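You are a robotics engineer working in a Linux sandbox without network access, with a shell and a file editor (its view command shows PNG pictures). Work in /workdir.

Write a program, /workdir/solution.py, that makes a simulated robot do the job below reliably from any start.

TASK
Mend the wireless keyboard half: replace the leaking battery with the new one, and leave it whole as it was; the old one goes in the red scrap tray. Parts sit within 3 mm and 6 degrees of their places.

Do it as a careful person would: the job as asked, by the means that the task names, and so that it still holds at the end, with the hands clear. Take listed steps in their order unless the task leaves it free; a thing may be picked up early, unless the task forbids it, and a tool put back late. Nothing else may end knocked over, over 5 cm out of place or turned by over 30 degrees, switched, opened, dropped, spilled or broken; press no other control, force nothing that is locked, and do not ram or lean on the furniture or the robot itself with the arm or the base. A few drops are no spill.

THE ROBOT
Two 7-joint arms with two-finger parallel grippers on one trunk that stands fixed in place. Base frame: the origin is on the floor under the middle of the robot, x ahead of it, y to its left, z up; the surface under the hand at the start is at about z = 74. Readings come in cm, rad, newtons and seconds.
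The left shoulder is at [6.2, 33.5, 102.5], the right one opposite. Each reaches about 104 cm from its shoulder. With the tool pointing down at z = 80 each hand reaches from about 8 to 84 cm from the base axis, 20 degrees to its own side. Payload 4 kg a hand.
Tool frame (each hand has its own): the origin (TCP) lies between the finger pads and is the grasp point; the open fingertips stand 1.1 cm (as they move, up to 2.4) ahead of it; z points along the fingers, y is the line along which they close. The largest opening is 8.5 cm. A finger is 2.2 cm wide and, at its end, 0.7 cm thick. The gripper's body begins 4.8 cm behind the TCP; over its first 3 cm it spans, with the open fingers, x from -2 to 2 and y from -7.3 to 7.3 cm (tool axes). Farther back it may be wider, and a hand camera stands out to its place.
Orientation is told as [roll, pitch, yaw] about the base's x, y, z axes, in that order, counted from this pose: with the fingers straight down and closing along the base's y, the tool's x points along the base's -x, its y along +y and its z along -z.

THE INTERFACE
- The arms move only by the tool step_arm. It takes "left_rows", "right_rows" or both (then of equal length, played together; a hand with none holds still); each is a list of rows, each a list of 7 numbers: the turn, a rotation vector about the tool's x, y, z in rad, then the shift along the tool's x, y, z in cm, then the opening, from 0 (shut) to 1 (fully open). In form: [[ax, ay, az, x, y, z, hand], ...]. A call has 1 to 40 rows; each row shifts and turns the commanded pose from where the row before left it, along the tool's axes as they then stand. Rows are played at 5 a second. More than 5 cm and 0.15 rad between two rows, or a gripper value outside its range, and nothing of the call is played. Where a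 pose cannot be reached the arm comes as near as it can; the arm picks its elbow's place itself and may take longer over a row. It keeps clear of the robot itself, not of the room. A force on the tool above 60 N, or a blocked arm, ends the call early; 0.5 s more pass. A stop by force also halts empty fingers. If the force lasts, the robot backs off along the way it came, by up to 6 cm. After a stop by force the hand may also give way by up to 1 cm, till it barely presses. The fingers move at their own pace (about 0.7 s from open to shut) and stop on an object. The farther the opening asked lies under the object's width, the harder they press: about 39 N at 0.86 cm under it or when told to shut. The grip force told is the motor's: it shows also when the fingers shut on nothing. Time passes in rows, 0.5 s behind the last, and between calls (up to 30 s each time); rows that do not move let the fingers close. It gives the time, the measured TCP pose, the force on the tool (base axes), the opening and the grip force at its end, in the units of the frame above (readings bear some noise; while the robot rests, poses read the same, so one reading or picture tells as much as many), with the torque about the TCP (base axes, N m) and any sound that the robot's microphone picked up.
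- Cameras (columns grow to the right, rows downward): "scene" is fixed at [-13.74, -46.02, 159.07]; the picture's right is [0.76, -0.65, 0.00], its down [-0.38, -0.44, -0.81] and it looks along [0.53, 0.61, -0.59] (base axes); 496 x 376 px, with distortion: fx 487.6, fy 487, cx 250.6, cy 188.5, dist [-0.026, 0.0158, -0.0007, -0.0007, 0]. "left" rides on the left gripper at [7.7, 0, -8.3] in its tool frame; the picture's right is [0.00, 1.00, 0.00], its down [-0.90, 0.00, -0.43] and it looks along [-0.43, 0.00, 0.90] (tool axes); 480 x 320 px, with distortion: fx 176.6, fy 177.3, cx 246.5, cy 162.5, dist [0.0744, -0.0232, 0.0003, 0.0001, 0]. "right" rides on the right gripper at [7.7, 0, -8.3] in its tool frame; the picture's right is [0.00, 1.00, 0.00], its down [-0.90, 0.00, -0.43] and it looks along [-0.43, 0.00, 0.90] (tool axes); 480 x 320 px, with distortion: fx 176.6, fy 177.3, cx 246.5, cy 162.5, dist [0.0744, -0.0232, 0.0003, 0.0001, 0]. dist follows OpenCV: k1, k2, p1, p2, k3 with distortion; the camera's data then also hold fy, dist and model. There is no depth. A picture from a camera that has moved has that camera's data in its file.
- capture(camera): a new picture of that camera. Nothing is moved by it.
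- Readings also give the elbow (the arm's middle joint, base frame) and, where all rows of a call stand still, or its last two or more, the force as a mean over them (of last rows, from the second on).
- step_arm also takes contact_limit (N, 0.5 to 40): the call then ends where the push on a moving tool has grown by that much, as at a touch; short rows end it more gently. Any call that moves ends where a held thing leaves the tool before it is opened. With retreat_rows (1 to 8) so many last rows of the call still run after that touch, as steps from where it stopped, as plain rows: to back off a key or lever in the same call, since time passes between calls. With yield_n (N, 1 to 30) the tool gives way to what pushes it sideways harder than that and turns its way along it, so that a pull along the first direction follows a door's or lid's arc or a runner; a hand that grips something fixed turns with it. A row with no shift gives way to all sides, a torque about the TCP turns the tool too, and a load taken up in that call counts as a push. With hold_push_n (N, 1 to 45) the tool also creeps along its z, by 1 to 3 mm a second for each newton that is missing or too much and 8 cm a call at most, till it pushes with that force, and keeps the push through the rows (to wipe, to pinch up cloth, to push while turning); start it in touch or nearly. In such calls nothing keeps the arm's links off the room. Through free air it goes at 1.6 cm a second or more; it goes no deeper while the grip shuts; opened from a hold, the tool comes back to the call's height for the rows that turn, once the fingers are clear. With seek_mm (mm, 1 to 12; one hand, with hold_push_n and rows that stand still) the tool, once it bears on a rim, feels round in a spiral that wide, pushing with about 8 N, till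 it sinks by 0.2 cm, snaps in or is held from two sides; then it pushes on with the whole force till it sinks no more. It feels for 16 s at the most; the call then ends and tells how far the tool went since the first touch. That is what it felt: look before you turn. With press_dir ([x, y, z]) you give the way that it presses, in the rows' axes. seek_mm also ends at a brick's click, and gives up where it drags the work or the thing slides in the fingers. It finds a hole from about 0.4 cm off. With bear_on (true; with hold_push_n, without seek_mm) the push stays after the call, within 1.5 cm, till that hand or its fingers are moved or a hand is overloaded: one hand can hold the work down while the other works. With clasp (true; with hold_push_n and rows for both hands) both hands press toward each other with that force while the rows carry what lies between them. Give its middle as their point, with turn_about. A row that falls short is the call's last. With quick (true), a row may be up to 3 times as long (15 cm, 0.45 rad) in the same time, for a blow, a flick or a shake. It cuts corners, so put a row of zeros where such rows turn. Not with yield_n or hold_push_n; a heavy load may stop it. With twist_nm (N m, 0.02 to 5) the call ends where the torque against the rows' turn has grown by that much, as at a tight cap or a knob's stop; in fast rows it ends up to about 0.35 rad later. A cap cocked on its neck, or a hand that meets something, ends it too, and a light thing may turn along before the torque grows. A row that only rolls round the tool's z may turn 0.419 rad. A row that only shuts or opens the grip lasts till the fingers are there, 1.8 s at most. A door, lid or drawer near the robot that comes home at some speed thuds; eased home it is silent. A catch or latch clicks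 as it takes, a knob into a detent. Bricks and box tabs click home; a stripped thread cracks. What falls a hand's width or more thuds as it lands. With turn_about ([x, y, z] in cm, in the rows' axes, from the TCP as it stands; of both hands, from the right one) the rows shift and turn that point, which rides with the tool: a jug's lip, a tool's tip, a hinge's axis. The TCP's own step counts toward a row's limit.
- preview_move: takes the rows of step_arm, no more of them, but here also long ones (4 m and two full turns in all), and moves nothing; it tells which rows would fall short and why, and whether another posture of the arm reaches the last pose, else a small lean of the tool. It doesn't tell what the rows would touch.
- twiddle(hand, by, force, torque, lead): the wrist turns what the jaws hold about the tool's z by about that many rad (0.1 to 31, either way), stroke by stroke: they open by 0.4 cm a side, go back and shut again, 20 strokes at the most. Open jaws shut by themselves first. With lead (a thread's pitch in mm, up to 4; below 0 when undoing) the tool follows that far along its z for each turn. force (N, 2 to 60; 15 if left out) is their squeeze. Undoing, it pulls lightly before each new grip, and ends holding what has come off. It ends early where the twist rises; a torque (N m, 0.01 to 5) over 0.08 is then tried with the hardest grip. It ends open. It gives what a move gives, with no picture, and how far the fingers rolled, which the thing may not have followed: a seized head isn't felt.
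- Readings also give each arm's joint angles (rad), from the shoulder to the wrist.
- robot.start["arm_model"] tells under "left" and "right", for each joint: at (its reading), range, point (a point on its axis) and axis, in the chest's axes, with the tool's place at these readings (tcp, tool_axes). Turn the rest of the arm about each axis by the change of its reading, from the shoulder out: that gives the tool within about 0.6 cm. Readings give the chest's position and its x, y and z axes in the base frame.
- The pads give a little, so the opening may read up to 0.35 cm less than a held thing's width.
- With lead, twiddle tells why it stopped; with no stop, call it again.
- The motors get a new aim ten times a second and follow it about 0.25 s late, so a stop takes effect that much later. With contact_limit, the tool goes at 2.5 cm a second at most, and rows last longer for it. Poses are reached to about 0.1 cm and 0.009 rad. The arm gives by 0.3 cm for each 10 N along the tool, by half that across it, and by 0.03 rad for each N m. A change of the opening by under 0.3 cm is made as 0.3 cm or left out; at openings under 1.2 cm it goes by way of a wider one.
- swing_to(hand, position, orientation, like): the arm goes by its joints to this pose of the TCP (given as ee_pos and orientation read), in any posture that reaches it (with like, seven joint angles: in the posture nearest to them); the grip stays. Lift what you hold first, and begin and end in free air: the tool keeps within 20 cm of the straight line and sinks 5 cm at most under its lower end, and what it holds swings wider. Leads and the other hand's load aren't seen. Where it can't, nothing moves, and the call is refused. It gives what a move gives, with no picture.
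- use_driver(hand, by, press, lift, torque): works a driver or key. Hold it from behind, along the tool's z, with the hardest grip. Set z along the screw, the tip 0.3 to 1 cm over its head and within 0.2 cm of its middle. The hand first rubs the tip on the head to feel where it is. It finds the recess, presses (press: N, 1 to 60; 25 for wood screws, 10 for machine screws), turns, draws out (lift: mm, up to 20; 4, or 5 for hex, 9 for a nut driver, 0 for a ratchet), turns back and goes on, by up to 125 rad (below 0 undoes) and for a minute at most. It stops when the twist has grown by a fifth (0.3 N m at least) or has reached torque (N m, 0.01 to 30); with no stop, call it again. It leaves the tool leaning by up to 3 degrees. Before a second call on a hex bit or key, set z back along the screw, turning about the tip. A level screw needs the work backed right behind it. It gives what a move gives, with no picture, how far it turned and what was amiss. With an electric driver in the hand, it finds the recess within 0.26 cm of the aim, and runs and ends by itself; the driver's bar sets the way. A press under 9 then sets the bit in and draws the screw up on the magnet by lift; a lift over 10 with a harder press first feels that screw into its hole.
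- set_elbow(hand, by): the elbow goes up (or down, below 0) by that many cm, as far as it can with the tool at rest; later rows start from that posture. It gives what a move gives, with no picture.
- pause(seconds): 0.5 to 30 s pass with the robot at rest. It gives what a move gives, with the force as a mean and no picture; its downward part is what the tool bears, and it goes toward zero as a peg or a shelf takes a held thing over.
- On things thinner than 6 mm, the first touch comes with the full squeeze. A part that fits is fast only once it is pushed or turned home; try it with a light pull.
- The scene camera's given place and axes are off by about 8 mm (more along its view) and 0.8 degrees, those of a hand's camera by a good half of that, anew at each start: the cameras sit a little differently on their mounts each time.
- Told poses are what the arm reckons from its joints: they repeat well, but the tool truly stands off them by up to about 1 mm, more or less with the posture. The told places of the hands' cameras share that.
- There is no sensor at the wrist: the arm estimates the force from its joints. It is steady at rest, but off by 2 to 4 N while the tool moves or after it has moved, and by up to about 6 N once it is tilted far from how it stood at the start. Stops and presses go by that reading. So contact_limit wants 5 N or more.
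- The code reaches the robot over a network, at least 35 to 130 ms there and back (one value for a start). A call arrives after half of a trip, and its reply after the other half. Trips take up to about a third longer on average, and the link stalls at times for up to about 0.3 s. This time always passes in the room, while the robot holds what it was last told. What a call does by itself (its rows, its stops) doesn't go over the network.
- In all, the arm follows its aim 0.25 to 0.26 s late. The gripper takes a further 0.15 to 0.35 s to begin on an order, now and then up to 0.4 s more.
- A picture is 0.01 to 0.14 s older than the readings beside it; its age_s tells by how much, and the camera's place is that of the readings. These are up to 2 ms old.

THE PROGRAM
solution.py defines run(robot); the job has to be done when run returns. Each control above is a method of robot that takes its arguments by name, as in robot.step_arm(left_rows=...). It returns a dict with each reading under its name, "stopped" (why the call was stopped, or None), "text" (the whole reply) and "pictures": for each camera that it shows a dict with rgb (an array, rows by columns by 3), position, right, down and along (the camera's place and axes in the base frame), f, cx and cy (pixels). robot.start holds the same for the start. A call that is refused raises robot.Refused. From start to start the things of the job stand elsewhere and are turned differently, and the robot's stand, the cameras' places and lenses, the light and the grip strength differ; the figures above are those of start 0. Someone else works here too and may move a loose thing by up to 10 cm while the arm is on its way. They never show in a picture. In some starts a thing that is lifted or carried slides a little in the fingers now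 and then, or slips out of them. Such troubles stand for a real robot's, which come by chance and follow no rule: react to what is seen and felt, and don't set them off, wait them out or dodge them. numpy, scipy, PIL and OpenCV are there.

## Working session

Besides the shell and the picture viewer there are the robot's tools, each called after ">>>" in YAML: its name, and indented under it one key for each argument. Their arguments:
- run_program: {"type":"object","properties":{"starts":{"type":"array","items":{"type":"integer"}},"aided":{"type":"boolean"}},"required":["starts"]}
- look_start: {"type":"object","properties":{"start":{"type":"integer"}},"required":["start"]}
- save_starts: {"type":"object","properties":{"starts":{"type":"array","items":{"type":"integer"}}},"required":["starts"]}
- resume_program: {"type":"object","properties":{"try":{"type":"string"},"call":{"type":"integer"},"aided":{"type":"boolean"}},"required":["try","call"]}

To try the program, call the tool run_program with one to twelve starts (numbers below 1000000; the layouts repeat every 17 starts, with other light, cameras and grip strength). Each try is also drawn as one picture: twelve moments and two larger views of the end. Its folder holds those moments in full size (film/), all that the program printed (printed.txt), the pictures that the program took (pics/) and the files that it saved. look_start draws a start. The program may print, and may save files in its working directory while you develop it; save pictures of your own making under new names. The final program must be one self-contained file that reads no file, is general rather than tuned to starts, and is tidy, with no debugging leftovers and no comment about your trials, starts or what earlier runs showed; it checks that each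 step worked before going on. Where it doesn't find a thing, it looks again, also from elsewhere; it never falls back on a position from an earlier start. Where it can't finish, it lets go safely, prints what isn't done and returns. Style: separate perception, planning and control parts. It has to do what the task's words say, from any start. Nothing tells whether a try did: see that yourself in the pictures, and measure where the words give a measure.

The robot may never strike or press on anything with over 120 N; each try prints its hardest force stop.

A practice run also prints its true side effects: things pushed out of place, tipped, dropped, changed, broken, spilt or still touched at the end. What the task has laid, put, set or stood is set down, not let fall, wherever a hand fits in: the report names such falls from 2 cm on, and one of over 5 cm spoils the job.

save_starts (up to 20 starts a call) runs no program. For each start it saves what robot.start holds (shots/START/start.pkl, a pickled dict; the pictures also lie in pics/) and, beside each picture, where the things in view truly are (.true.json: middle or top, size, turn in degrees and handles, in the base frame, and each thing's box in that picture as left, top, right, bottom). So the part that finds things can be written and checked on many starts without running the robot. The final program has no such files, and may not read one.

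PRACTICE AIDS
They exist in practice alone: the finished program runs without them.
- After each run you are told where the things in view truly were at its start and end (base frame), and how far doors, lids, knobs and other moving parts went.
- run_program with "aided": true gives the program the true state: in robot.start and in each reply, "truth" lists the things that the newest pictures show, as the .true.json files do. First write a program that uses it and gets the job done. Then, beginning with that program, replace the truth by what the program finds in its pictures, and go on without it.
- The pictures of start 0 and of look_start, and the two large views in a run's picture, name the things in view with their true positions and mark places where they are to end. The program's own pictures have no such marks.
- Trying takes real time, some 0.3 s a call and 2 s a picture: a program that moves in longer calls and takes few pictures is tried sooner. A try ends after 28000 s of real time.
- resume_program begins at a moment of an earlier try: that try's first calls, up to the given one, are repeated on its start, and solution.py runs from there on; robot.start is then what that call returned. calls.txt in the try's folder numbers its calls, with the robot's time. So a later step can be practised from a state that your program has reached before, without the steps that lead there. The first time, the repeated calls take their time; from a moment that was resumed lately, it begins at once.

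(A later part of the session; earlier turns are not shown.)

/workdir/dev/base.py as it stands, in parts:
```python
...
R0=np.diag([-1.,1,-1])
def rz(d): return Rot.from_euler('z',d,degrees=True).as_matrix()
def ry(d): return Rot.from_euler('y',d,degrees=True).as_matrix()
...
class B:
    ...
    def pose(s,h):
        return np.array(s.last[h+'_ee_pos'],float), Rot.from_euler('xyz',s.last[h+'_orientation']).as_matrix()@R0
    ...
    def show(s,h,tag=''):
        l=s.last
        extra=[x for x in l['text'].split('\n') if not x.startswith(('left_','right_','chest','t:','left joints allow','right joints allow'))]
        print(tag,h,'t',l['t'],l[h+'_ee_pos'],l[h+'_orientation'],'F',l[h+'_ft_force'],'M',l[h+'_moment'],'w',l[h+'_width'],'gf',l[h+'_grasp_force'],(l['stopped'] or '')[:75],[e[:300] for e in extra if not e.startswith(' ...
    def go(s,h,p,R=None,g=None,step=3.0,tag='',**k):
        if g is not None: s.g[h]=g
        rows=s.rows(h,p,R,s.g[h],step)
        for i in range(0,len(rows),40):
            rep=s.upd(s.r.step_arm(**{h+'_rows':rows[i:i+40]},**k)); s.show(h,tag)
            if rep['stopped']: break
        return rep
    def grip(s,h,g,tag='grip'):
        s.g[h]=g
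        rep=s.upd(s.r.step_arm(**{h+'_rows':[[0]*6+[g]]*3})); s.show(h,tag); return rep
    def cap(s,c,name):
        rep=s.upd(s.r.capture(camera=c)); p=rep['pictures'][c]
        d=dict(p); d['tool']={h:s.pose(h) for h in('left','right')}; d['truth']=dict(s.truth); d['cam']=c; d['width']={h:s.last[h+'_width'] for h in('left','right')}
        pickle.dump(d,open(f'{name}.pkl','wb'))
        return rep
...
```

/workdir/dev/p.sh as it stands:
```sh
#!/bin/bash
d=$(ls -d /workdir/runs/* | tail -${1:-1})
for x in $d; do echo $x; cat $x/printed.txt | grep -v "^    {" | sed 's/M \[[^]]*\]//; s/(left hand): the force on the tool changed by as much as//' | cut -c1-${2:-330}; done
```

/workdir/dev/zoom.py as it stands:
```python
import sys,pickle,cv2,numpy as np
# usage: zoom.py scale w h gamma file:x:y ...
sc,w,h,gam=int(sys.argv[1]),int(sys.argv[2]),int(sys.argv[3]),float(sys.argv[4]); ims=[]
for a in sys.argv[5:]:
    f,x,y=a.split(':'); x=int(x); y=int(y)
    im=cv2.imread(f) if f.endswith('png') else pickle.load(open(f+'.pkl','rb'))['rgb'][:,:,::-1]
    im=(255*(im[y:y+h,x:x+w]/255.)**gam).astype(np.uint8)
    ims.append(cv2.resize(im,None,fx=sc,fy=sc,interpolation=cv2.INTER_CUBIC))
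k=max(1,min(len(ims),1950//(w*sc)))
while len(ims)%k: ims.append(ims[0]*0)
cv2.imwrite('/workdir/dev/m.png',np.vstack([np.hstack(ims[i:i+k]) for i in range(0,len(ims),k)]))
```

>>> resume_program:
  try: "006_start7"
  call: 108
  aided: true

```text
start 7: the program ran to its end; ended at 229 s after 25 calls; force stops 0; side effects: wh battery is still touched; wh controller is still touched; picture: runs/008_start7/film.png
truly, at the start (base frame, cm): wireless keyboard half middle [37.6, 24.4, 75.5], turned -91.0 degrees; new battery middle [48.5, 31.8, 74.5], turned 107.0 degrees; controller guard middle [37.6, 18.8, 77.1], turned -91.0 degrees; red scrap tray top [45.0, 5.0, 74.4], turned -90.0 degrees; red scrap tray middle [45.0, 5.0, 75.2], turned -90.0 degrees; battery leaflet middle [63.7, 22.5, 87.3], turned -90.0 degrees; macro pad board middle [36.8, -17.0, 76.4], turned -89.0 degrees; four-key switch plate middle [46.2, -17.0, 75.7], turned -91.0 degrees; board rest middle [41.5, -17.0, 74.7], turned -90.0 degrees
truly, at the end (base frame, cm): wireless keyboard half middle [37.4, 24.4, 75.5], turned -92.0 degrees; new battery middle [37.3, 18.7, 76.3], turned -92.0 degrees; controller board middle [37.8, 18.8, 77.2], turned -92.0 degrees; controller guard middle [48.5, 16.0, 75.4], turned -91.0 degrees; leaking battery middle [44.9, 5.0, 74.9], turned -91.0 degrees; red scrap tray top [45.0, 5.0, 74.4], turned -90.0 degrees; red scrap tray middle [45.0, 5.0, 75.2], turned -90.0 degrees; macro pad board middle [36.8, -17.0, 76.4], turned -89.0 degrees; battery leaflet middle [63.7, 22.5, 87.3], turned -90.0 degrees; board rest middle [41.5, -17.0, 74.7], turned -90.0 degrees; four-key switch plate middle [46.2, -17.0, 75.7], turned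 -91.0 degrees; macro pad base middle [45.0, -37.5, 75.7], turned -90.0 degrees; macro pad leaflet middle [63.7, -35.5, 87.3], turned -90.0 degrees
t t 194.9 [37.34, 18.77, 79.26] [0.004, -0.012, -0.022] F [0.5, -0.1, 0.5] M [0.0, -0.11, 0.11] w 2.99 gf 30.9 stopped in row 3 (left hand): it sank and bears again, or is held from two  ['the left tool went since the first touch: [-0.08, 0.04, -0.31]', 'heard: snap']
       controller board [37.4, 18.8, 77.3] -91.0 0 [76.6, 78.0]
       wireless keyboard half [37.5, 24.4, 75.5] -91.0 0 [74.0, 77.1]
up left t 196.2 [37.35, 18.77, 80.29] [0.003, -0.014, -0.023] F [0.3, -0.3, 0.0] M [0.04, -0.15, -0.18] w 2.99 gf 30.7  ['heard: pop']
(0, 0, 1.5) left t 197.0 [37.55, 18.78, 80.03] [0.002, 0.003, 0.011] F [0.5, 0.5, 0.0] M [0.06, -0.09, 0.01] w 2.99 gf 30.8  []
       controller board [37.6, 18.8, 78.0] -89.0 1 [77.3, 78.8]
 left t 201.6 [37.34, 18.77, 79.23] [0.004, 0.002, -0.012] F [0.9, 0.3, 1.7] M [-0.11, -0.06, 0.27] w 2.99 gf 30.6 stopped in row 3 (left hand): it sank and bears again, or is held from two  ['the left tool went since the first touch: [-0.21, -0.02, -0.54]', 'heard: snap']
       controller board [37.4, 18.8, 77.3] -91.0 0 [76.6, 78.0]
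       wireless keyboard half [37.5, 24.4, 75.5] -91.0 0 [74.0, 77.1]
up left t 202.9 [37.35, 18.77, 80.27] [0.003, 0.002, -0.014] F [-0.7, 0.3, -2.2] M [-0.21, -0.25, -0.04] w 2.99 gf 31.9  ['heard: pop']
(0.1, 0.1, -2.5) left t 203.7 [37.61, 18.87, 80.09] [0.005, 0.002, -0.056] F [-1.5, 0.2, -0.7] M [-0.4, -0.36, 0.08] w 2.99 gf 31.6  []
       controller board [37.7, 18.9, 78.1] -93.0 0 [77.4, 78.8]
 left t 209.1 [37.85, 19.09, 79.22] [0.002, 0.001, -0.058] F [-0.6, 0.9, 0.6] M [-0.2, -0.01, 0.08] w 2.99 gf 30.6 stopped in row 3 (left hand): it sank and bears again, or is held from two  ['the left tool went since the first touch: [0.21, 0.25, -0.53]']
       controller board [37.9, 19.1, 77.3] -93.0 0 [76.6, 78.0]
       wireless keyboard half [37.5, 24.4, 75.5] -92.0 0 [74.0, 77.1]
up left t 210.4 [37.92, 19.04, 80.27] [0.002, 0.001, -0.058] F [1.1, -0.4, -0.2] M [0.15, 0.13, -0.07] w 2.99 gf 31.2  []
(0.2, 0.1, 0) left t 211.2 [37.75, 18.99, 80.06] [0.002, 0.002, -0.023] F [0.7, -1.1, -0.4] M [0.14, 0.07, 0.08] w 2.99 gf 31.3  []
       controller board [37.8, 19.0, 78.1] -91.0 0 [77.4, 78.8]
 left t 228.8 [37.74, 18.87, 79.06] [-0.033, -0.011, -0.037] F [8.6, -1.1, 7.6] M [-0.1, -0.14, 0.12] w 2.99 gf 30.9  ['the left tool went since the first touch: [0.0, -0.1, -0.15]']
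       controller board [37.8, 18.8, 77.2] -92.0 2 [76.4, 78.0]
       wireless keyboard half [37.4, 24.4, 75.5] -92.0 0 [74.0, 77.1]
```

```bash
cd /workdir; dev/p.sh
```

```text
/workdir/runs/008_start7
grip left t 150.0 [37.65, 18.8, 79.93] [-0.002, 0.0, -0.02] F [1.0, 0.1, -0.2]  w 2.99 gf 31.3  []
up left t 151.4 [37.69, 18.8, 80.26] [-0.002, -0.002, -0.02] F [1.0, -0.5, -0.9]  w 2.99 gf 31.2  []
(0, 0, 0) left t 152.1 [37.52, 18.77, 80.04] [0.0, 0.0, -0.02] F [1.0, -0.4, -1.1]  w 2.99 gf 31.1  []
       controller board [37.6, 18.8, 78.0] -91.0 0 [77.3, 78.7]
 left t 160.6 [37.5, 18.79, 79.31] [0.0, -0.014, -0.011] F [-0.3, -0.5, 0.9]  w 2.99 gf 31.7 stopped in row 3 (left hand): it sank and bears again, or is held from two  ['the left tool went since the first touch: [-0.06, 0.02, -0.11]', 'heard: snap']
       controller board [37.6, 18.8, 77.3] -91.0 0 [76.6, 78.0]
       wireless keyboard half [37.6, 24.4, 75.5] -91.0 0 [74.0, 77.1]
up left t 162.2 [37.49, 18.81, 80.32] [0.0, -0.014, -0.012] F [0.2, -0.3, -1.1]  w 2.99 gf 31.4  ['heard: pop']
(0.12, 0, 0) left t 162.9 [37.65, 18.83, 80.06] [0.0, -0.002, -0.012] F [0.1, -0.1, -0.5]  w 2.99 gf 31.4  []
       controller board [37.7, 18.8, 78.0] -91.0 1 [77.3, 78.8]
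 left t 167.3 [37.44, 18.76, 79.29] [0.007, -0.005, -0.016] F [0.5, 1.0, 0.7]  w 2.99 gf 30.8 stopped in row 3 (left hand): it sank and bears again, or is held from two  ['the left tool went since the first touch: [-0.2, 0.0, -0.53]', 'heard: snap']
       controller board [37.5, 18.8, 77.3] -91.0 0 [76.6, 78.0]
       wireless keyboard half [37.6, 24.4, 75.5] -91.0 0 [74.0, 77.1]
up left t 168.7 [37.47, 18.75, 80.3] [0.005, -0.004, -0.018] F [-0.3, 0.2, -0.7]  w 2.99 gf 31.5  ['heard: pop']
(-0.15, 0, 0) left t 169.4 [37.4, 18.87, 80.05] [0.005, -0.004, -0.016] F [0.3, 0.3, 0.1]  w 2.99 gf 30.4  []
       controller board [37.4, 18.9, 78.0] -91.0 0 [77.3, 78.7]
 left t 177.8 [37.45, 18.82, 79.41] [-0.002, 0.01, -0.019] F [0.5, 1.0, 0.8]  w 2.99 gf 31.1 stopped in row 3 (left hand): it sank and bears again, or is held from two  ['the left tool went since the first touch: [0.05, -0.01, 0.03]']
       controller board [37.5, 18.8, 77.4] -91.0 1 [76.7, 78.2]
       wireless keyboard half [37.6, 24.4, 75.5] -91.0 0 [74.0, 77.1]
up left t 179.2 [37.55, 18.82, 80.3] [-0.002, 0.01, -0.019] F [0.4, -0.4, -1.0]  w 2.99 gf 31.2  []
(0, 0.15, 0) left t 180.0 [37.53, 18.99, 80.05] [-0.004, -0.002, -0.019] F [0.6, -0.8, -0.4]  w 2.99 gf 31.4  []
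       controller board [37.6, 19.0, 78.0] -91.0 1 [77.3, 78.7]
 left t 183.6 [37.42, 18.77, 79.28] [0.002, 0.0, -0.018] F [1.2, -1.7, -0.1]  w 2.99 gf 31.1 stopped in row 3 (left hand): it sank and bears again, or is held from two  ['the left tool went since the first touch: [-0.1, -0.17, -0.44]', 'heard: snap']
       controller board [37.4, 18.8, 77.3] -91.0 0 [76.6, 78.0]
       wireless keyboard half [37.6, 24.4, 75.5] -91.0 0 [74.0, 77.1]
up left t 185.0 [37.41, 18.8, 80.29] [0.002, 0.0, -0.018] F [-0.5, 0.2, -0.9]  w 2.99 gf 30.8  ['heard: pop']
(-0.1, -0.15, 0) left t 185.7 [37.39, 18.65, 80.07] [0.002, 0.0, -0.018] F [-0.4, 0.0, -0.1]  w 2.99 gf 31.4  []
       controller board [37.4, 18.7, 78.1] -91.0 0 [77.4, 78.7]
 left t 194.9 [37.34, 18.77, 79.26] [0.004, -0.012, -0.022] F [0.5, -0.1, 0.5]  w 2.99 gf 30.9 stopped in row 3 (left hand): it sank and bears again, or is held from two  ['the left tool went since the first touch: [-0.08, 0.04, -0.31]', 'heard: snap']
       controller board [37.4, 18.8, 77.3] -91.0 0 [76.6, 78.0]
       wireless keyboard half [37.5, 24.4, 75.5] -91.0 0 [74.0, 77.1]
up left t 196.2 [37.35, 18.77, 80.29] [0.003, -0.014, -0.023] F [0.3, -0.3, 0.0]  w 2.99 gf 30.7  ['heard: pop']
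(0, 0, 1.5) left t 197.0 [37.55, 18.78, 80.03] [0.002, 0.003, 0.011] F [0.5, 0.5, 0.0]  w 2.99 gf 30.8  []
       controller board [37.6, 18.8, 78.0] -89.0 1 [77.3, 78.8]
 left t 201.6 [37.34, 18.77, 79.23] [0.004, 0.002, -0.012] F [0.9, 0.3, 1.7]  w 2.99 gf 30.6 stopped in row 3 (left hand): it sank and bears again, or is held from two  ['the left tool went since the first touch: [-0.21, -0.02, -0.54]', 'heard: snap']
       controller board [37.4, 18.8, 77.3] -91.0 0 [76.6, 78.0]
       wireless keyboard half [37.5, 24.4, 75.5] -91.0 0 [74.0, 77.1]
up left t 202.9 [37.35, 18.77, 80.27] [0.003, 0.002, -0.014] F [-0.7, 0.3, -2.2]  w 2.99 gf 31.9  ['heard: pop']
(0.1, 0.1, -2.5) left t 203.7 [37.61, 18.87, 80.09] [0.005, 0.002, -0.056] F [-1.5, 0.2, -0.7]  w 2.99 gf 31.6  []
       controller board [37.7, 18.9, 78.1] -93.0 0 [77.4, 78.8]
 left t 209.1 [37.85, 19.09, 79.22] [0.002, 0.001, -0.058] F [-0.6, 0.9, 0.6]  w 2.99 gf 30.6 stopped in row 3 (left hand): it sank and bears again, or is held from two  ['the left tool went since the first touch: [0.21, 0.25, -0.53]']
       controller board [37.9, 19.1, 77.3] -93.0 0 [76.6, 78.0]
       wireless keyboard half [37.5, 24.4, 75.5] -92.0 0 [74.0, 77.1]
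up left t 210.4 [37.92, 19.04, 80.27] [0.002, 0.001, -0.058] F [1.1, -0.4, -0.2]  w 2.99 gf 31.2  []
(0.2, 0.1, 0) left t 211.2 [37.75, 18.99, 80.06] [0.002, 0.002, -0.023] F [0.7, -1.1, -0.4]  w 2.99 gf 31.3  []
       controller board [37.8, 19.0, 78.1] -91.0 0 [77.4, 78.8]
 left t 228.8 [37.74, 18.87, 79.06] [-0.033, -0.011, -0.037] F [8.6, -1.1, 7.6]  w 2.99 gf 30.9  ['the left tool went since the first touch: [0.0, -0.1, -0.15]']
       controller board [37.8, 18.8, 77.2] -92.0 2 [76.4, 78.0]
       wireless keyboard half [37.4, 24.4, 75.5] -92.0 0 [74.0, 77.1]
```

```bash
cd /workdir; cat > dev/cam.py <<'E'
import numpy as np,cv2,pickle,json
np.set_printoptions(precision=3, suppress=True, linewidth=200)
def Rc(p): return np.array([p['right'],p['down'],p['along']]).T
def proj(p,X):
    q=(np.asarray(X,float)-p['position'])@Rc(p); z=np.maximum(q[...,2],1e-3); x=q[...,0]/z; y=q[...,1]/z
    k1,k2,p1,p2,k3=p['dist']; r2=np.minimum(x*x+y*y,3.5); d=1+k1*r2+k2*r2*r2
    return np.stack([p['f']*(x*d+2*p1*x*y+p2*(r2+2*x*x))+p['cx'],p['fy']*(y*d+p1*(r2+2*y*y)+2*p2*x*y)+p['cy']],-1)
def ray(p,uv):
    K=np.array([[p['f'],0,p['cx']],[0,p['fy'],p['cy']],[0,0,1]])
    n=cv2.undistortPointsIter(np.array(uv,float).reshape(-1,1,2),K,np.array(p['dist']),None,None,(3,50,1e-9)).reshape(-1,2)
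    return np.c_[n,np.ones(len(n))]@Rc(p).T
def onz(p,uv,z):
    r=ray(p,uv); return p['position']+r*((z-p['position'][2])/r[:,2:3])
def ortho(p,x0,x1,y0,y1,z,res):
    xs=np.arange(x0,x1,res); ys=np.arange(y0,y1,res); X,Y=np.meshgrid(xs,ys,indexing='ij')
    uv=proj(p,np.stack([X,Y,X*0+z],-1)).astype(np.float32)
    return cv2.remap(p['rgb'],uv[...,0],uv[...,1],cv2.INTER_CUBIC)
E
cat > dev/o1.py <<'E'
from cam import *
ims=[]
for s in [0,2,5,8,12,4]:
    d=pickle.load(open(f'../shots/{s}/start.pkl','rb'))
    for c in ['left','right','scene']:
        y0=-60 if s==5 else -20
        o=ortho(d['pictures'][c],15,110,y0,y0+90,74,0.3).copy()
        for v in range(20,110,10):
            cv2.putText(o,str(v),(0,int((v-15)/.3)+4),0,0.35,(255,255,0),1); o[int((v-15)/.3),::4]=255
        for v in range(y0,y0+90,10):
            cv2.putText(o,str(v),(int((v-y0)/.3),10),0,0.35,(255,255,0),1); o[::4,int((v-y0)/.3)]=255
        ims.append(o)
cv2.imwrite('m.png',np.vstack([np.hstack(ims[i:i+6]) for i in range(0,18,6)])[:,:,::-1])
d=pickle.load(open(f'../shots/8/start.pkl','rb'));p=d['pictures']['left']
print(onz(p,[[266,10],[263,110]],0),onz(p,[[287,130],[281,230]],74))
d=pickle.load(open(f'../shots/2/start.pkl','rb'));p=d['pictures']['left']
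print(onz(p,[[265,10],[262,110]],0),onz(p,[[286,130],[279,230]],74))
E
cd dev; python3 o1.py; cp m.png m2.png; cd ..; python3 dev/zoom.py 4 160 240 0.8 shots/8/pics/000_left.png:190:0 shots/12/pics/000_left.png:200:0 shots/5/pics/000_left.png:160:80
cat > dev/e8.py <<'E'
def run(robot):
    b=B(robot)
    b.go('left',[40,25,105],R0)
    b.go('right',[40,-5,104],rz(90)@ry(-115)@rz(180)@R0)
    b.go('right',[40,8,110])
    for i,(yaw,g) in enumerate([(0,1),(-90,1),(-90,0.72),(-90,0.5),(-90,0),(-270,0.5)]):
        if yaw==-270: b.go('left',[40,25,105],rz(-180)@R0,g=g)
        b.go('left',[40,25,105],rz(yaw)@R0,g=g); b.grip('left',g); b.cap('right',f'h{i}'); b.cap('left',f'f{i}'); print(b.last['left_joint angles'],b.last['left_elbow'])
    b.go('right',[37,-25,105])
    for p,yaw in [([45,25,95],-300),([45,25,95],-330),([45,20,90],-350),([45,20,85],-350),([45,20,85],-270),([45,20,85],-180),([40,30,85],-180),([45,20,85],-180),([45,20,85],-90),([45,20,85],-45),([45,20,85],-20),([45,20,85],0),([45,20,85],20),([45,20,85],-90)]:
        b.go('left',p,rz(yaw)@R0); print('J',p,yaw,b.last['left_joint angles'],b.last['left_elbow'])
E
cat dev/base.py dev/e8.py > solution.py
```

```text
[[ 0.201 49.601  0.   ]
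 [47.018 50.325  0.   ]] [[39.562 49.409 74.   ]
 [70.115 50.56  74.   ]]
[[ 0.207 48.791  0.   ]
 [48.05  49.256  0.   ]] [[40.866 49.192 74.   ]
 [73.343 49.926 74.   ]]
```

View /workdir/dev/m2.png

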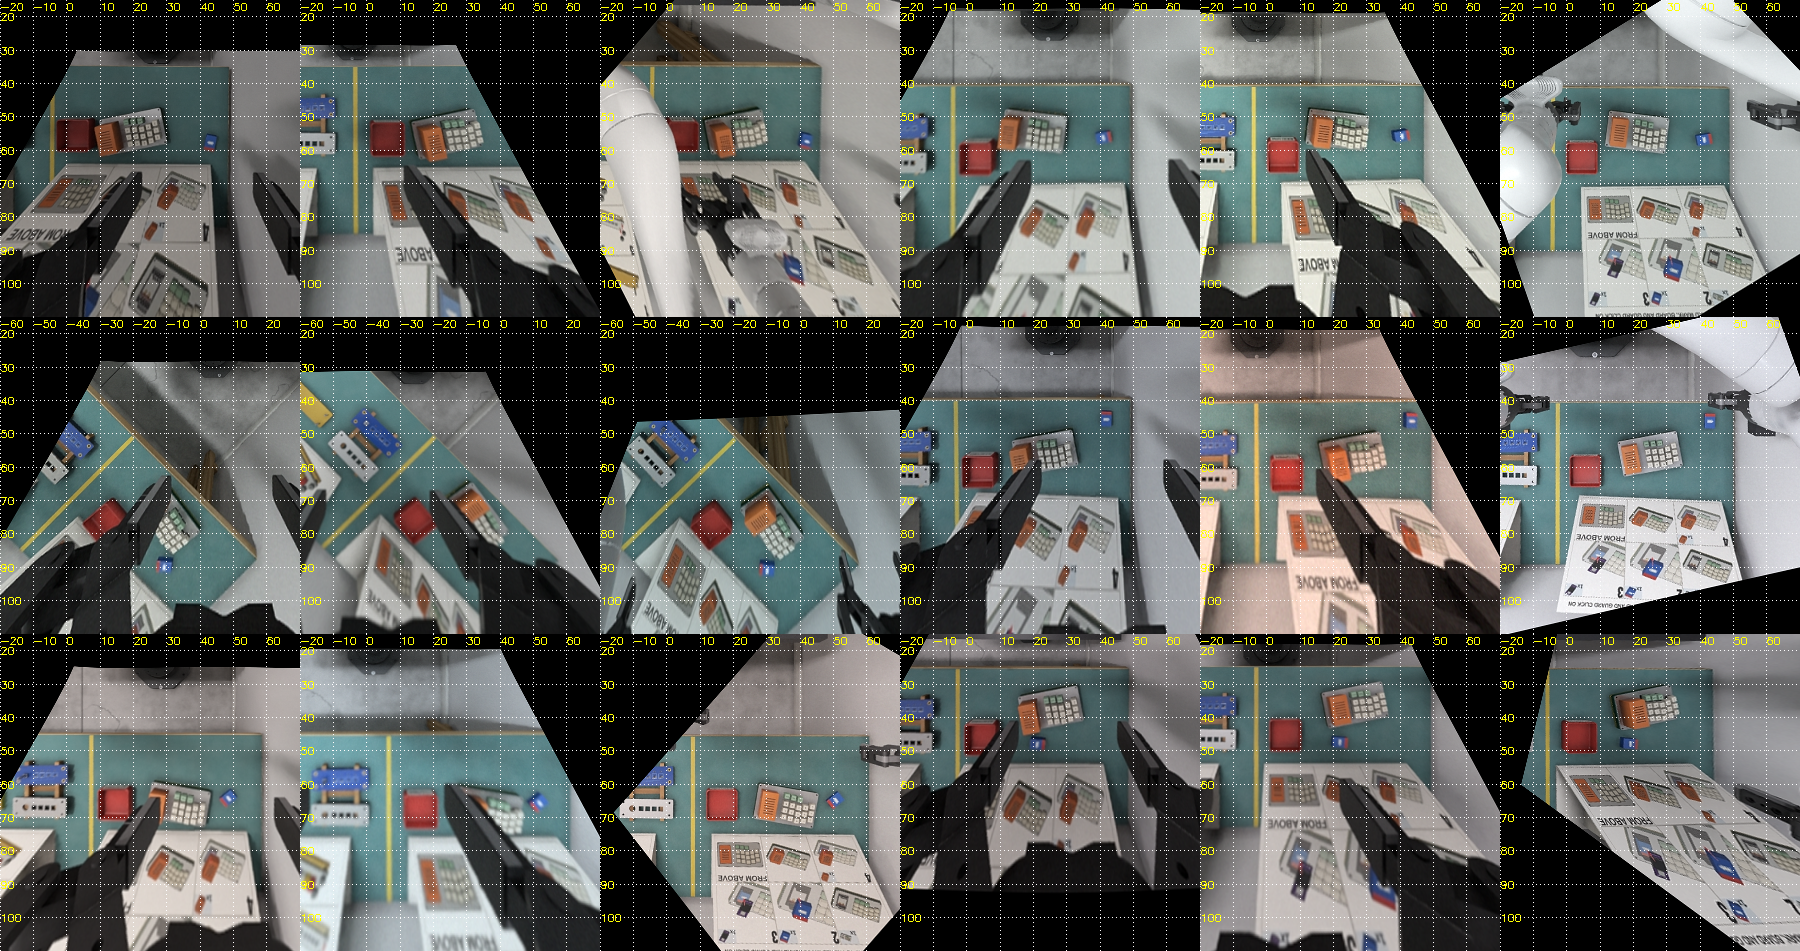

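View /workdir/dev/m.png

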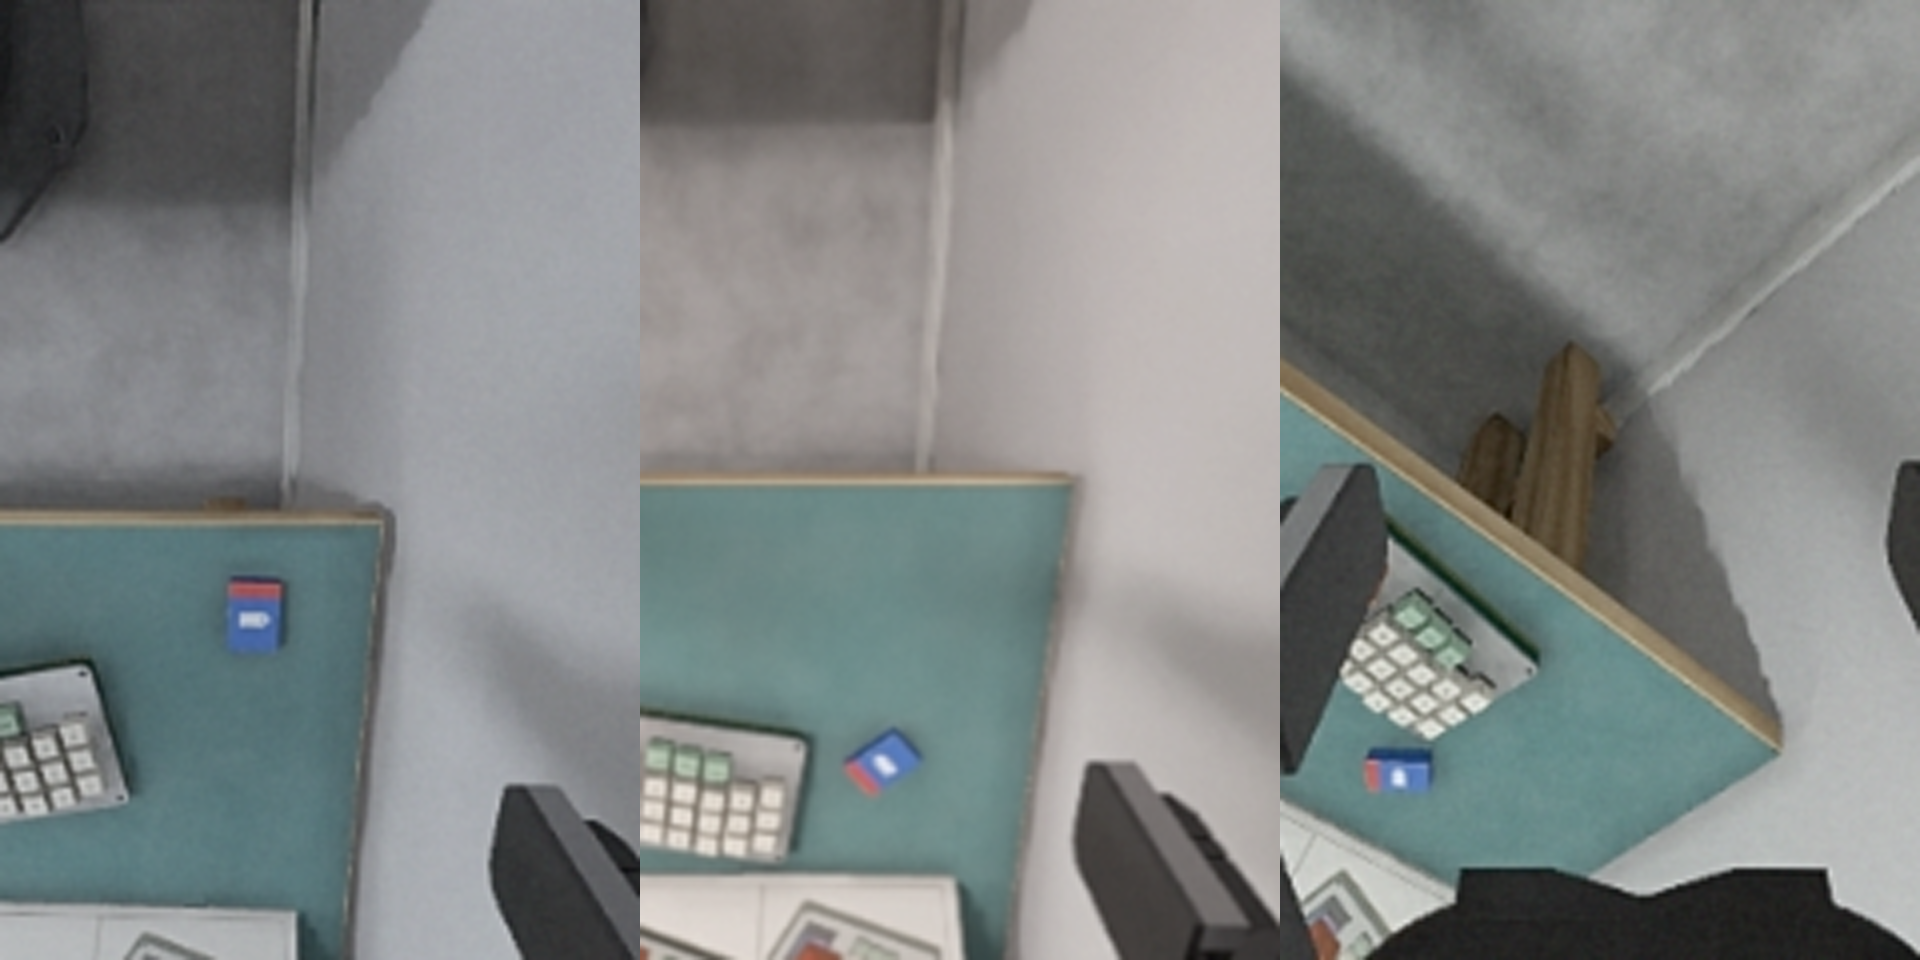

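>>> run_program:
  starts: [7]
  aided: true

```text
start 7: the program ran to its end; ended at 60 s after 43 calls; force stops 0; side effects: none; picture: runs/009_start7/film.png
truly, at the start (base frame, cm): wireless keyboard half middle [37.6, 24.4, 75.5], turned -91.0 degrees; new battery middle [48.5, 31.8, 74.5], turned 107.0 degrees; controller guard middle [37.6, 18.8, 77.1], turned -91.0 degrees; red scrap tray top [45.0, 5.0, 74.4], turned -90.0 degrees; red scrap tray middle [45.0, 5.0, 75.2], turned -90.0 degrees; battery leaflet middle [63.7, 22.5, 87.3], turned -90.0 degrees; macro pad board middle [36.8, -17.0, 76.4], turned -89.0 degrees; four-key switch plate middle [46.2, -17.0, 75.7], turned -91.0 degrees; board rest middle [41.5, -17.0, 74.7], turned -90.0 degrees
truly, at the end (base frame, cm): wireless keyboard half middle [37.6, 24.4, 75.5], turned -91.0 degrees; new battery middle [48.5, 31.8, 74.5], turned 107.0 degrees; controller guard middle [37.6, 18.8, 77.1], turned -91.0 degrees; red scrap tray top [45.0, 5.0, 74.4], turned -90.0 degrees; battery leaflet middle [63.7, 22.5, 87.3], turned -90.0 degrees; red scrap tray middle [45.0, 5.0, 75.2], turned -90.0 degrees; macro pad board middle [36.8, -17.0, 76.4], turned -89.0 degrees; board rest middle [41.5, -17.0, 74.7], turned -90.0 degrees; four-key switch plate middle [46.2, -17.0, 75.7], turned -91.0 degrees; macro pad leaflet middle [63.7, -35.5, 87.3], turned -90.0 degrees
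0] [0.004, 0.002, 0.178] F [0.0, -0.2, -0.2] M [0.12, -0.04, 0.13] w 4.32 gf 0.1  []
J [45, 20, 90] -350 [-2.562, -0.443, -2.705, 1.84, -0.229, 0.911, 2.925] [20.31, 21.49, 140.41]
 left t 39.6 [45.02, 19.97, 85.0] [0.0, 0.0, 0.171] F [-0.3, -0.9, -0.4] M [0.3, -0.33, 0.28] w 4.32 gf 0.1  []
J [45, 20, 85] -350 [-2.604, -0.525, -2.756, 1.904, -0.276, 0.764, 2.972] [23.38, 20.59, 138.8]
 left t 42.2 [45.04, 19.95, 84.99] [0.0, 0.0, 1.574] F [-0.6, 0.6, -0.5] M [-0.1, -0.17, 0.05] w 4.32 gf 0.0  []
J [45, 20, 85] -270 [-2.356, -0.607, -2.384, 1.894, -0.545, 0.857, 1.82] [22.09, 14.62, 136.79]
 left t 45.1 [44.97, 20.01, 84.97] [0.0, 0.004, -3.14] F [0.7, -0.5, -1.5] M [0.09, 0.22, 0.2] w 4.32 gf 0.1  []
J [45, 20, 85] -180 [-2.149, -0.777, -1.997, 1.895, -0.831, 1.042, 0.511] [21.1, 7.2, 132.11]
 left t 46.5 [40.08, 30.05, 85.03] [0.004, 0.005, -3.14] F [0.0, 0.6, -1.1] M [-0.01, -0.24, 0.1] w 4.32 gf 0.1  []
J [40, 30, 85] -180 [-2.307, -0.654, -1.965, 2.114, -0.796, 0.913, 0.808] [22.5, 12.7, 135.5]
 left t 48.0 [44.93, 19.92, 84.93] [-0.003, -0.004, 3.139] F [-0.1, 1.1, -0.1] M [-0.29, 0.01, 0.03] w 4.32 gf 0.0  []
J [45, 20, 85] -180 [-2.154, -0.775, -2.007, 1.887, -0.819, 1.045, 0.503] [21.2, 7.3, 132.11]
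 left t 51.0 [45.04, 20.03, 85.06] [0.002, 0.002, -1.573] F [0.5, 0.3, -0.6] M [0.15, -0.06, 0.03] w 4.32 gf 0.0  []
J [45, 20, 85] -90 [-2.059, -0.99, -1.696, 1.887, -1.038, 1.295, -0.878] [21.48, 0.99, 125.0]
 left t 52.8 [44.99, 20.06, 85.04] [0.0, 0.002, -0.783] F [0.1, 0.6, -0.7] M [-0.06, -0.08, 0.01] w 4.32 gf 0.0  []
J [45, 20, 85] -45 [-2.047, -1.093, -1.58, 1.887, -1.114, 1.421, -1.602] [22.19, -0.98, 121.29]
 left t 54.2 [45.0, 20.03, 84.92] [-0.003, -0.005, -0.347] F [0.0, -0.8, -1.3] M [0.01, -0.16, 0.0] w 4.32 gf 0.1  []
J [45, 20, 85] -20 [-2.047, -1.143, -1.524, 1.894, -1.157, 1.48, -2.004] [22.6, -1.83, 119.27]
 left t 55.3 [45.0, 20.02, 84.99] [-0.002, 0.005, 0.001] F [0.2, 0.7, -0.3] M [-0.23, -0.22, 0.14] w 4.32 gf 0.0  []
J [45, 20, 85] 0 [-2.051, -1.183, -1.485, 1.883, -1.173, 1.534, -2.342] [23.12, -2.31, 117.79]
 left t 56.5 [44.95, 19.89, 85.05] [0.002, -0.001, 0.342] F [0.8, -0.7, -1.2] M [0.1, -0.05, 0.0] w 4.32 gf 0.1  []
J [45, 20, 85] 20 [-2.046, -1.218, -1.443, 1.885, -1.196, 1.576, -2.67] [23.19, -2.79, 116.4]
 left t 59.9 [45.07, 20.02, 85.03] [-0.002, -0.003, -1.572] F [0.9, -1.1, 0.0] M [0.14, 0.13, 0.03] w 4.32 gf 0.1  []
J [45, 20, 85] -90 [-2.066, -0.986, -1.705, 1.885, -1.037, 1.293, -0.876] [21.71, 1.22, 125.21]
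```

```bash
cd /workdir; grep -E "^(J|\[)" runs/009_start7/printed.txt | head -8; cat > dev/o2.py <<'E'
from cam import *
ims=[]
for i in range(6):
    p=pickle.load(open(f'../runs/009_start7/h{i}.pkl','rb'))
    t,R=p['tool']['left']
    res=0.05
    xs=np.arange(-13,13,res); zs=np.arange(26,-4,-res); Z,X=np.meshgrid(zs,xs,indexing='ij')
    uv=proj(p,np.stack([X,X*0,Z],-1)+t).astype(np.float32)
    o=cv2.remap(p['rgb'],uv[...,0],uv[...,1],cv2.INTER_CUBIC); o=(255*(o/255.)**0.6).astype(np.uint8)
    for v in range(-12,13,2):
        cv2.putText(o,str(v),(int((v+13)/res),10),0,0.35,(255,255,0),1); o[::4,int((v+13)/res)]=255
    for v in range(-2,26,2):
        cv2.putText(o,str(v),(0,int((26-v)/res)),0,0.35,(255,255,0),1); o[int((26-v)/res),::4]=255
    ims.append(o); print(p['position']-t,p['width'])
cv2.imwrite('m.png',np.vstack([np.hstack(ims[i:i+3]) for i in range(0,6,3)])[:,:,::-1])
E
cd dev; python3 o2.py
```

```text
[-1.929, -0.728, -1.278, 1.707, -0.695, 1.66, -2.471] [15.02, 6.01, 133.5]
[-1.89, -0.379, -1.682, 1.705, -0.377, 1.401, -1.309] [9.91, 17.3, 141.31]
[-1.909, -0.38, -1.691, 1.698, -0.382, 1.414, -1.3] [10.21, 17.29, 141.29]
[-1.89, -0.377, -1.684, 1.705, -0.375, 1.401, -1.3] [9.9, 17.3, 141.39]
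[-1.904, -0.375, -1.686, 1.705, -0.386, 1.405, -1.297] [10.1, 17.51, 141.38]
[-2.278, -0.162, -2.328, 1.716, -0.12, 1.311, 1.539] [9.49, 26.4, 143.9]
J [45, 25, 95] -300 [-2.522, -0.377, -2.491, 1.789, -0.26, 1.068, 2.222] [17.9, 22.38, 141.39]
J [45, 25, 95] -330 [-2.595, -0.353, -2.608, 1.796, -0.202, 1.045, 2.683] [17.8, 23.82, 141.8]
[  0.23 -27.95   8.74] {'left': 8.53, 'right': 8.53}
[  0.25 -27.89   8.75] {'left': 8.53, 'right': 8.53}
[  0.2  -27.97   8.63] {'left': 6.12, 'right': 8.53}
[  0.25 -27.89   8.72] {'left': 4.23, 'right': 8.53}
[  0.18 -28.01   8.72] {'left': 0.0, 'right': 8.53}
[  0.2  -27.94   8.75] {'left': 4.32, 'right': 8.53}
```

View /workdir/dev/m.png

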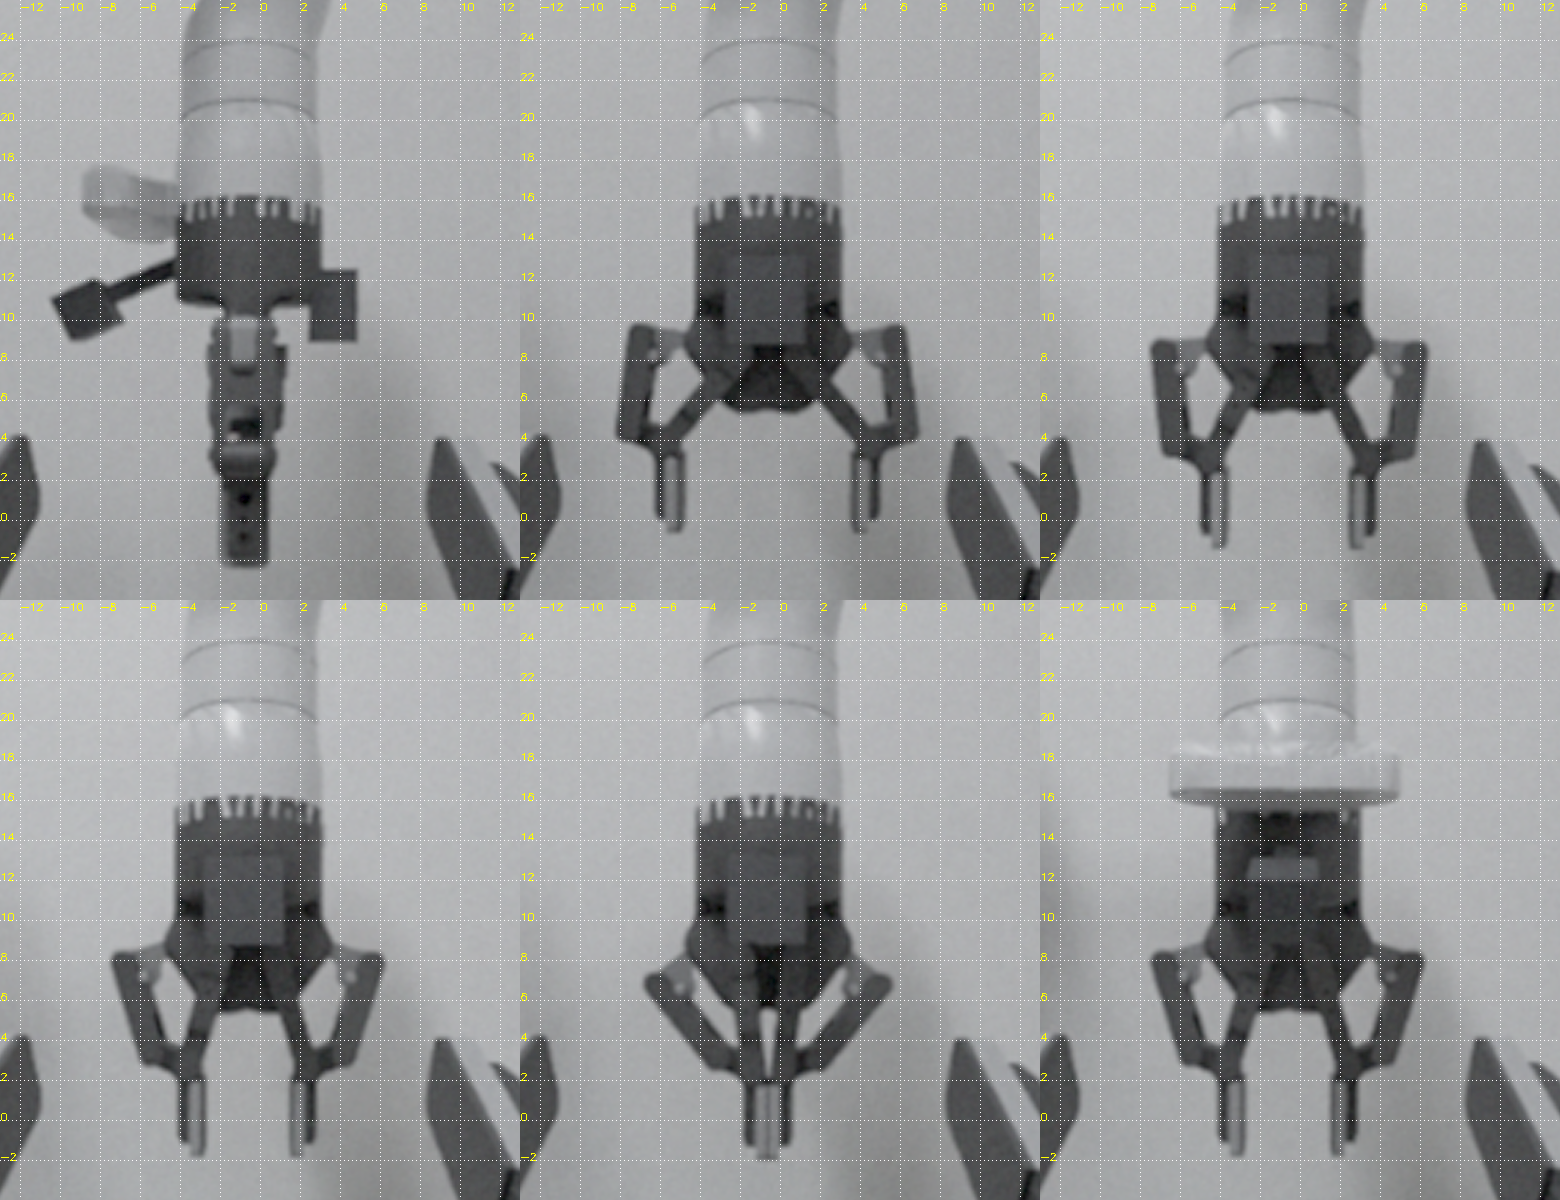

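```bash
cd /workdir; cat > dev/e9.py <<'E'
def wrap(a,lo): return (a-lo)%360+lo
def run(robot):
    b=B(robot); h='left'; k=[0]
    def cap(n): k[0]+=1; b.cap(h,f'{k[0]:02d}_{n}')
    def P(n): t=b.truth[n]; return np.array([*t['centre'][:2],t['foot_top_z'][0]]),wrap(t['yaw']+90,-310)
    prev={}
    old=b.upd
    def upd(rep):
        old(rep)
        for n,t in b.truth.items():
            if n in prev and n!=held[0] and (np.linalg.norm(np.array(t['centre'])-prev[n]['centre'])>0.35): print('!! MOVED',n,prev[n]['centre'],prev[n]['yaw'],'->',t['centre'],t['yaw'],t['tilt'],'t',b.last['t'])
            prev[n]=t
        if rep['stopped'] and 'changed by' not in rep['stopped'] and 'it sank' not in rep['stopped']: print('!! STOP',rep['stopped'])
        return rep
    held=[None]; b.upd=upd; upd(robot.start)
    def inhand(n,tag):
        p,R=b.pose(h); t=b.truth[n]; print('IH',n,tag,np.round(R.T@(np.array(t['centre'])-p),2),round(wrap(t['yaw']+90-np.degrees(b.last[h+'_orientation'][2]),-180),1),t['tilt'],b.last[h+'_width'],b.last[h+'_grasp_force'])
    def goy(p,yaw,**kw):
        cur=wrap(np.degrees(b.last[h+'_orientation'][2]),-311)
        if abs(cur-yaw)>150:
            rep=b.go(h,(b.pose(h)[0]+p)/2,rz((cur+yaw)/2)@R0,**kw)
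            if rep['stopped']: return rep
        return b.go(h,p,rz(yaw)@R0,**kw)
    b.go('right',[37,-25,105])
    for i,dy in enumerate([-140,-70,0]):
        c,yaw=P('wireless keyboard half'); goy(c+rz(yaw+dy)@[3,0,11],yaw+dy); cap('cal')
    GZ={'controller guard':3.0,'controller board':2.8,'leaking battery':2.7,'new battery':2.7}
    def pick(n):
        c,yaw=P(n); g=0.72 if 'guard' in n else 0.55
        goy(np.r_[c[:2],83],yaw,g=g); cap('hover')
        c,yaw=P(n); goy(np.r_[c[:2],82],yaw)
        goy(c+[0,0,GZ[n]],yaw,step=0.5,contact_limit=7); held[0]=n
        b.grip(h,0); inhand(n,'grip')
        rep=goy(np.r_[c[:2],81.5],yaw,step=1); inhand(n,'lift')
        return not rep['stopped']
    def move(n,dest,seat=0):
        for a in range(3):
            if pick(n):
                c,yaw=dest()
                rep=goy(np.r_[c[:2],81.5],yaw); inhand(n,'carry')
                if not rep['stopped']:
                    c,yaw=dest(); q,qy=P(n); p,_=b.pose(h); off=p-q; yaw+=wrap(yaw-qy,-180)
                    goy(c+off+[0,0,1.0 if seat!=3 else 2.6],yaw,step=1); cap('held'); inhand(n,'above')
                    if seat>=2:
                        rep=b.upd(robot.step_arm(left_rows=[[0,0,0,0,0,0.0,0]]*3,hold_push_n=20,seek_mm=2)); b.show(h); print('IH snap' if 'snap' in rep['text'] else '!! no snap')
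                    else: goy(c+off+[0,0,-.3],yaw,step=0.15,contact_limit=5)
                    inhand(n,'down')
                    b.grip(h,0.72 if 'guard' in n else 0.5); held[0]=None
                    goy(np.r_[c[:2],83],yaw); cap('after'); return
            held[0]=None; print('!! lost',b.truth[n]); b.grip(h,0.7); goy(np.r_[b.pose(h)[0][:2],85],P(n)[1]); cap('lost'); print('!! lost',b.truth[n])
    def spot():
        T=P('red scrap tray')[0]; best=None
        for x in np.arange(-14,4.1):
            for y in np.arange(-2,32):
                q=T+[x,y,0]; d=1e9
                for n,t in b.truth.items():
                    if n==held[0] or 'leaflet' in n: continue
                    l=np.abs((rz(-t['yaw'])@(q-t['centre']))[:2])-np.array(t['size'][:2])/2; d=min(d,np.linalg.norm(np.maximum(l,0)))
                if best is None or d>best[0]: best=(d,q)
        return best[1],0
    def seat(z):
        c,yaw=P('wireless keyboard half'); return c+rz(yaw-90)@[5.6,0,z],yaw
    move('controller guard',spot); move('controller board',spot)
    move('leaking battery',lambda:(P('red scrap tray')[0]+[0,0,.4],0))
    move('new battery',lambda:seat(1.7),1); move('controller board',lambda:seat(2.6),2); move('controller guard',lambda:seat(1.7),3)
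    print(' '*2100)
E
cat dev/base.py dev/e9.py > solution.py
```

```text
(no output)
```

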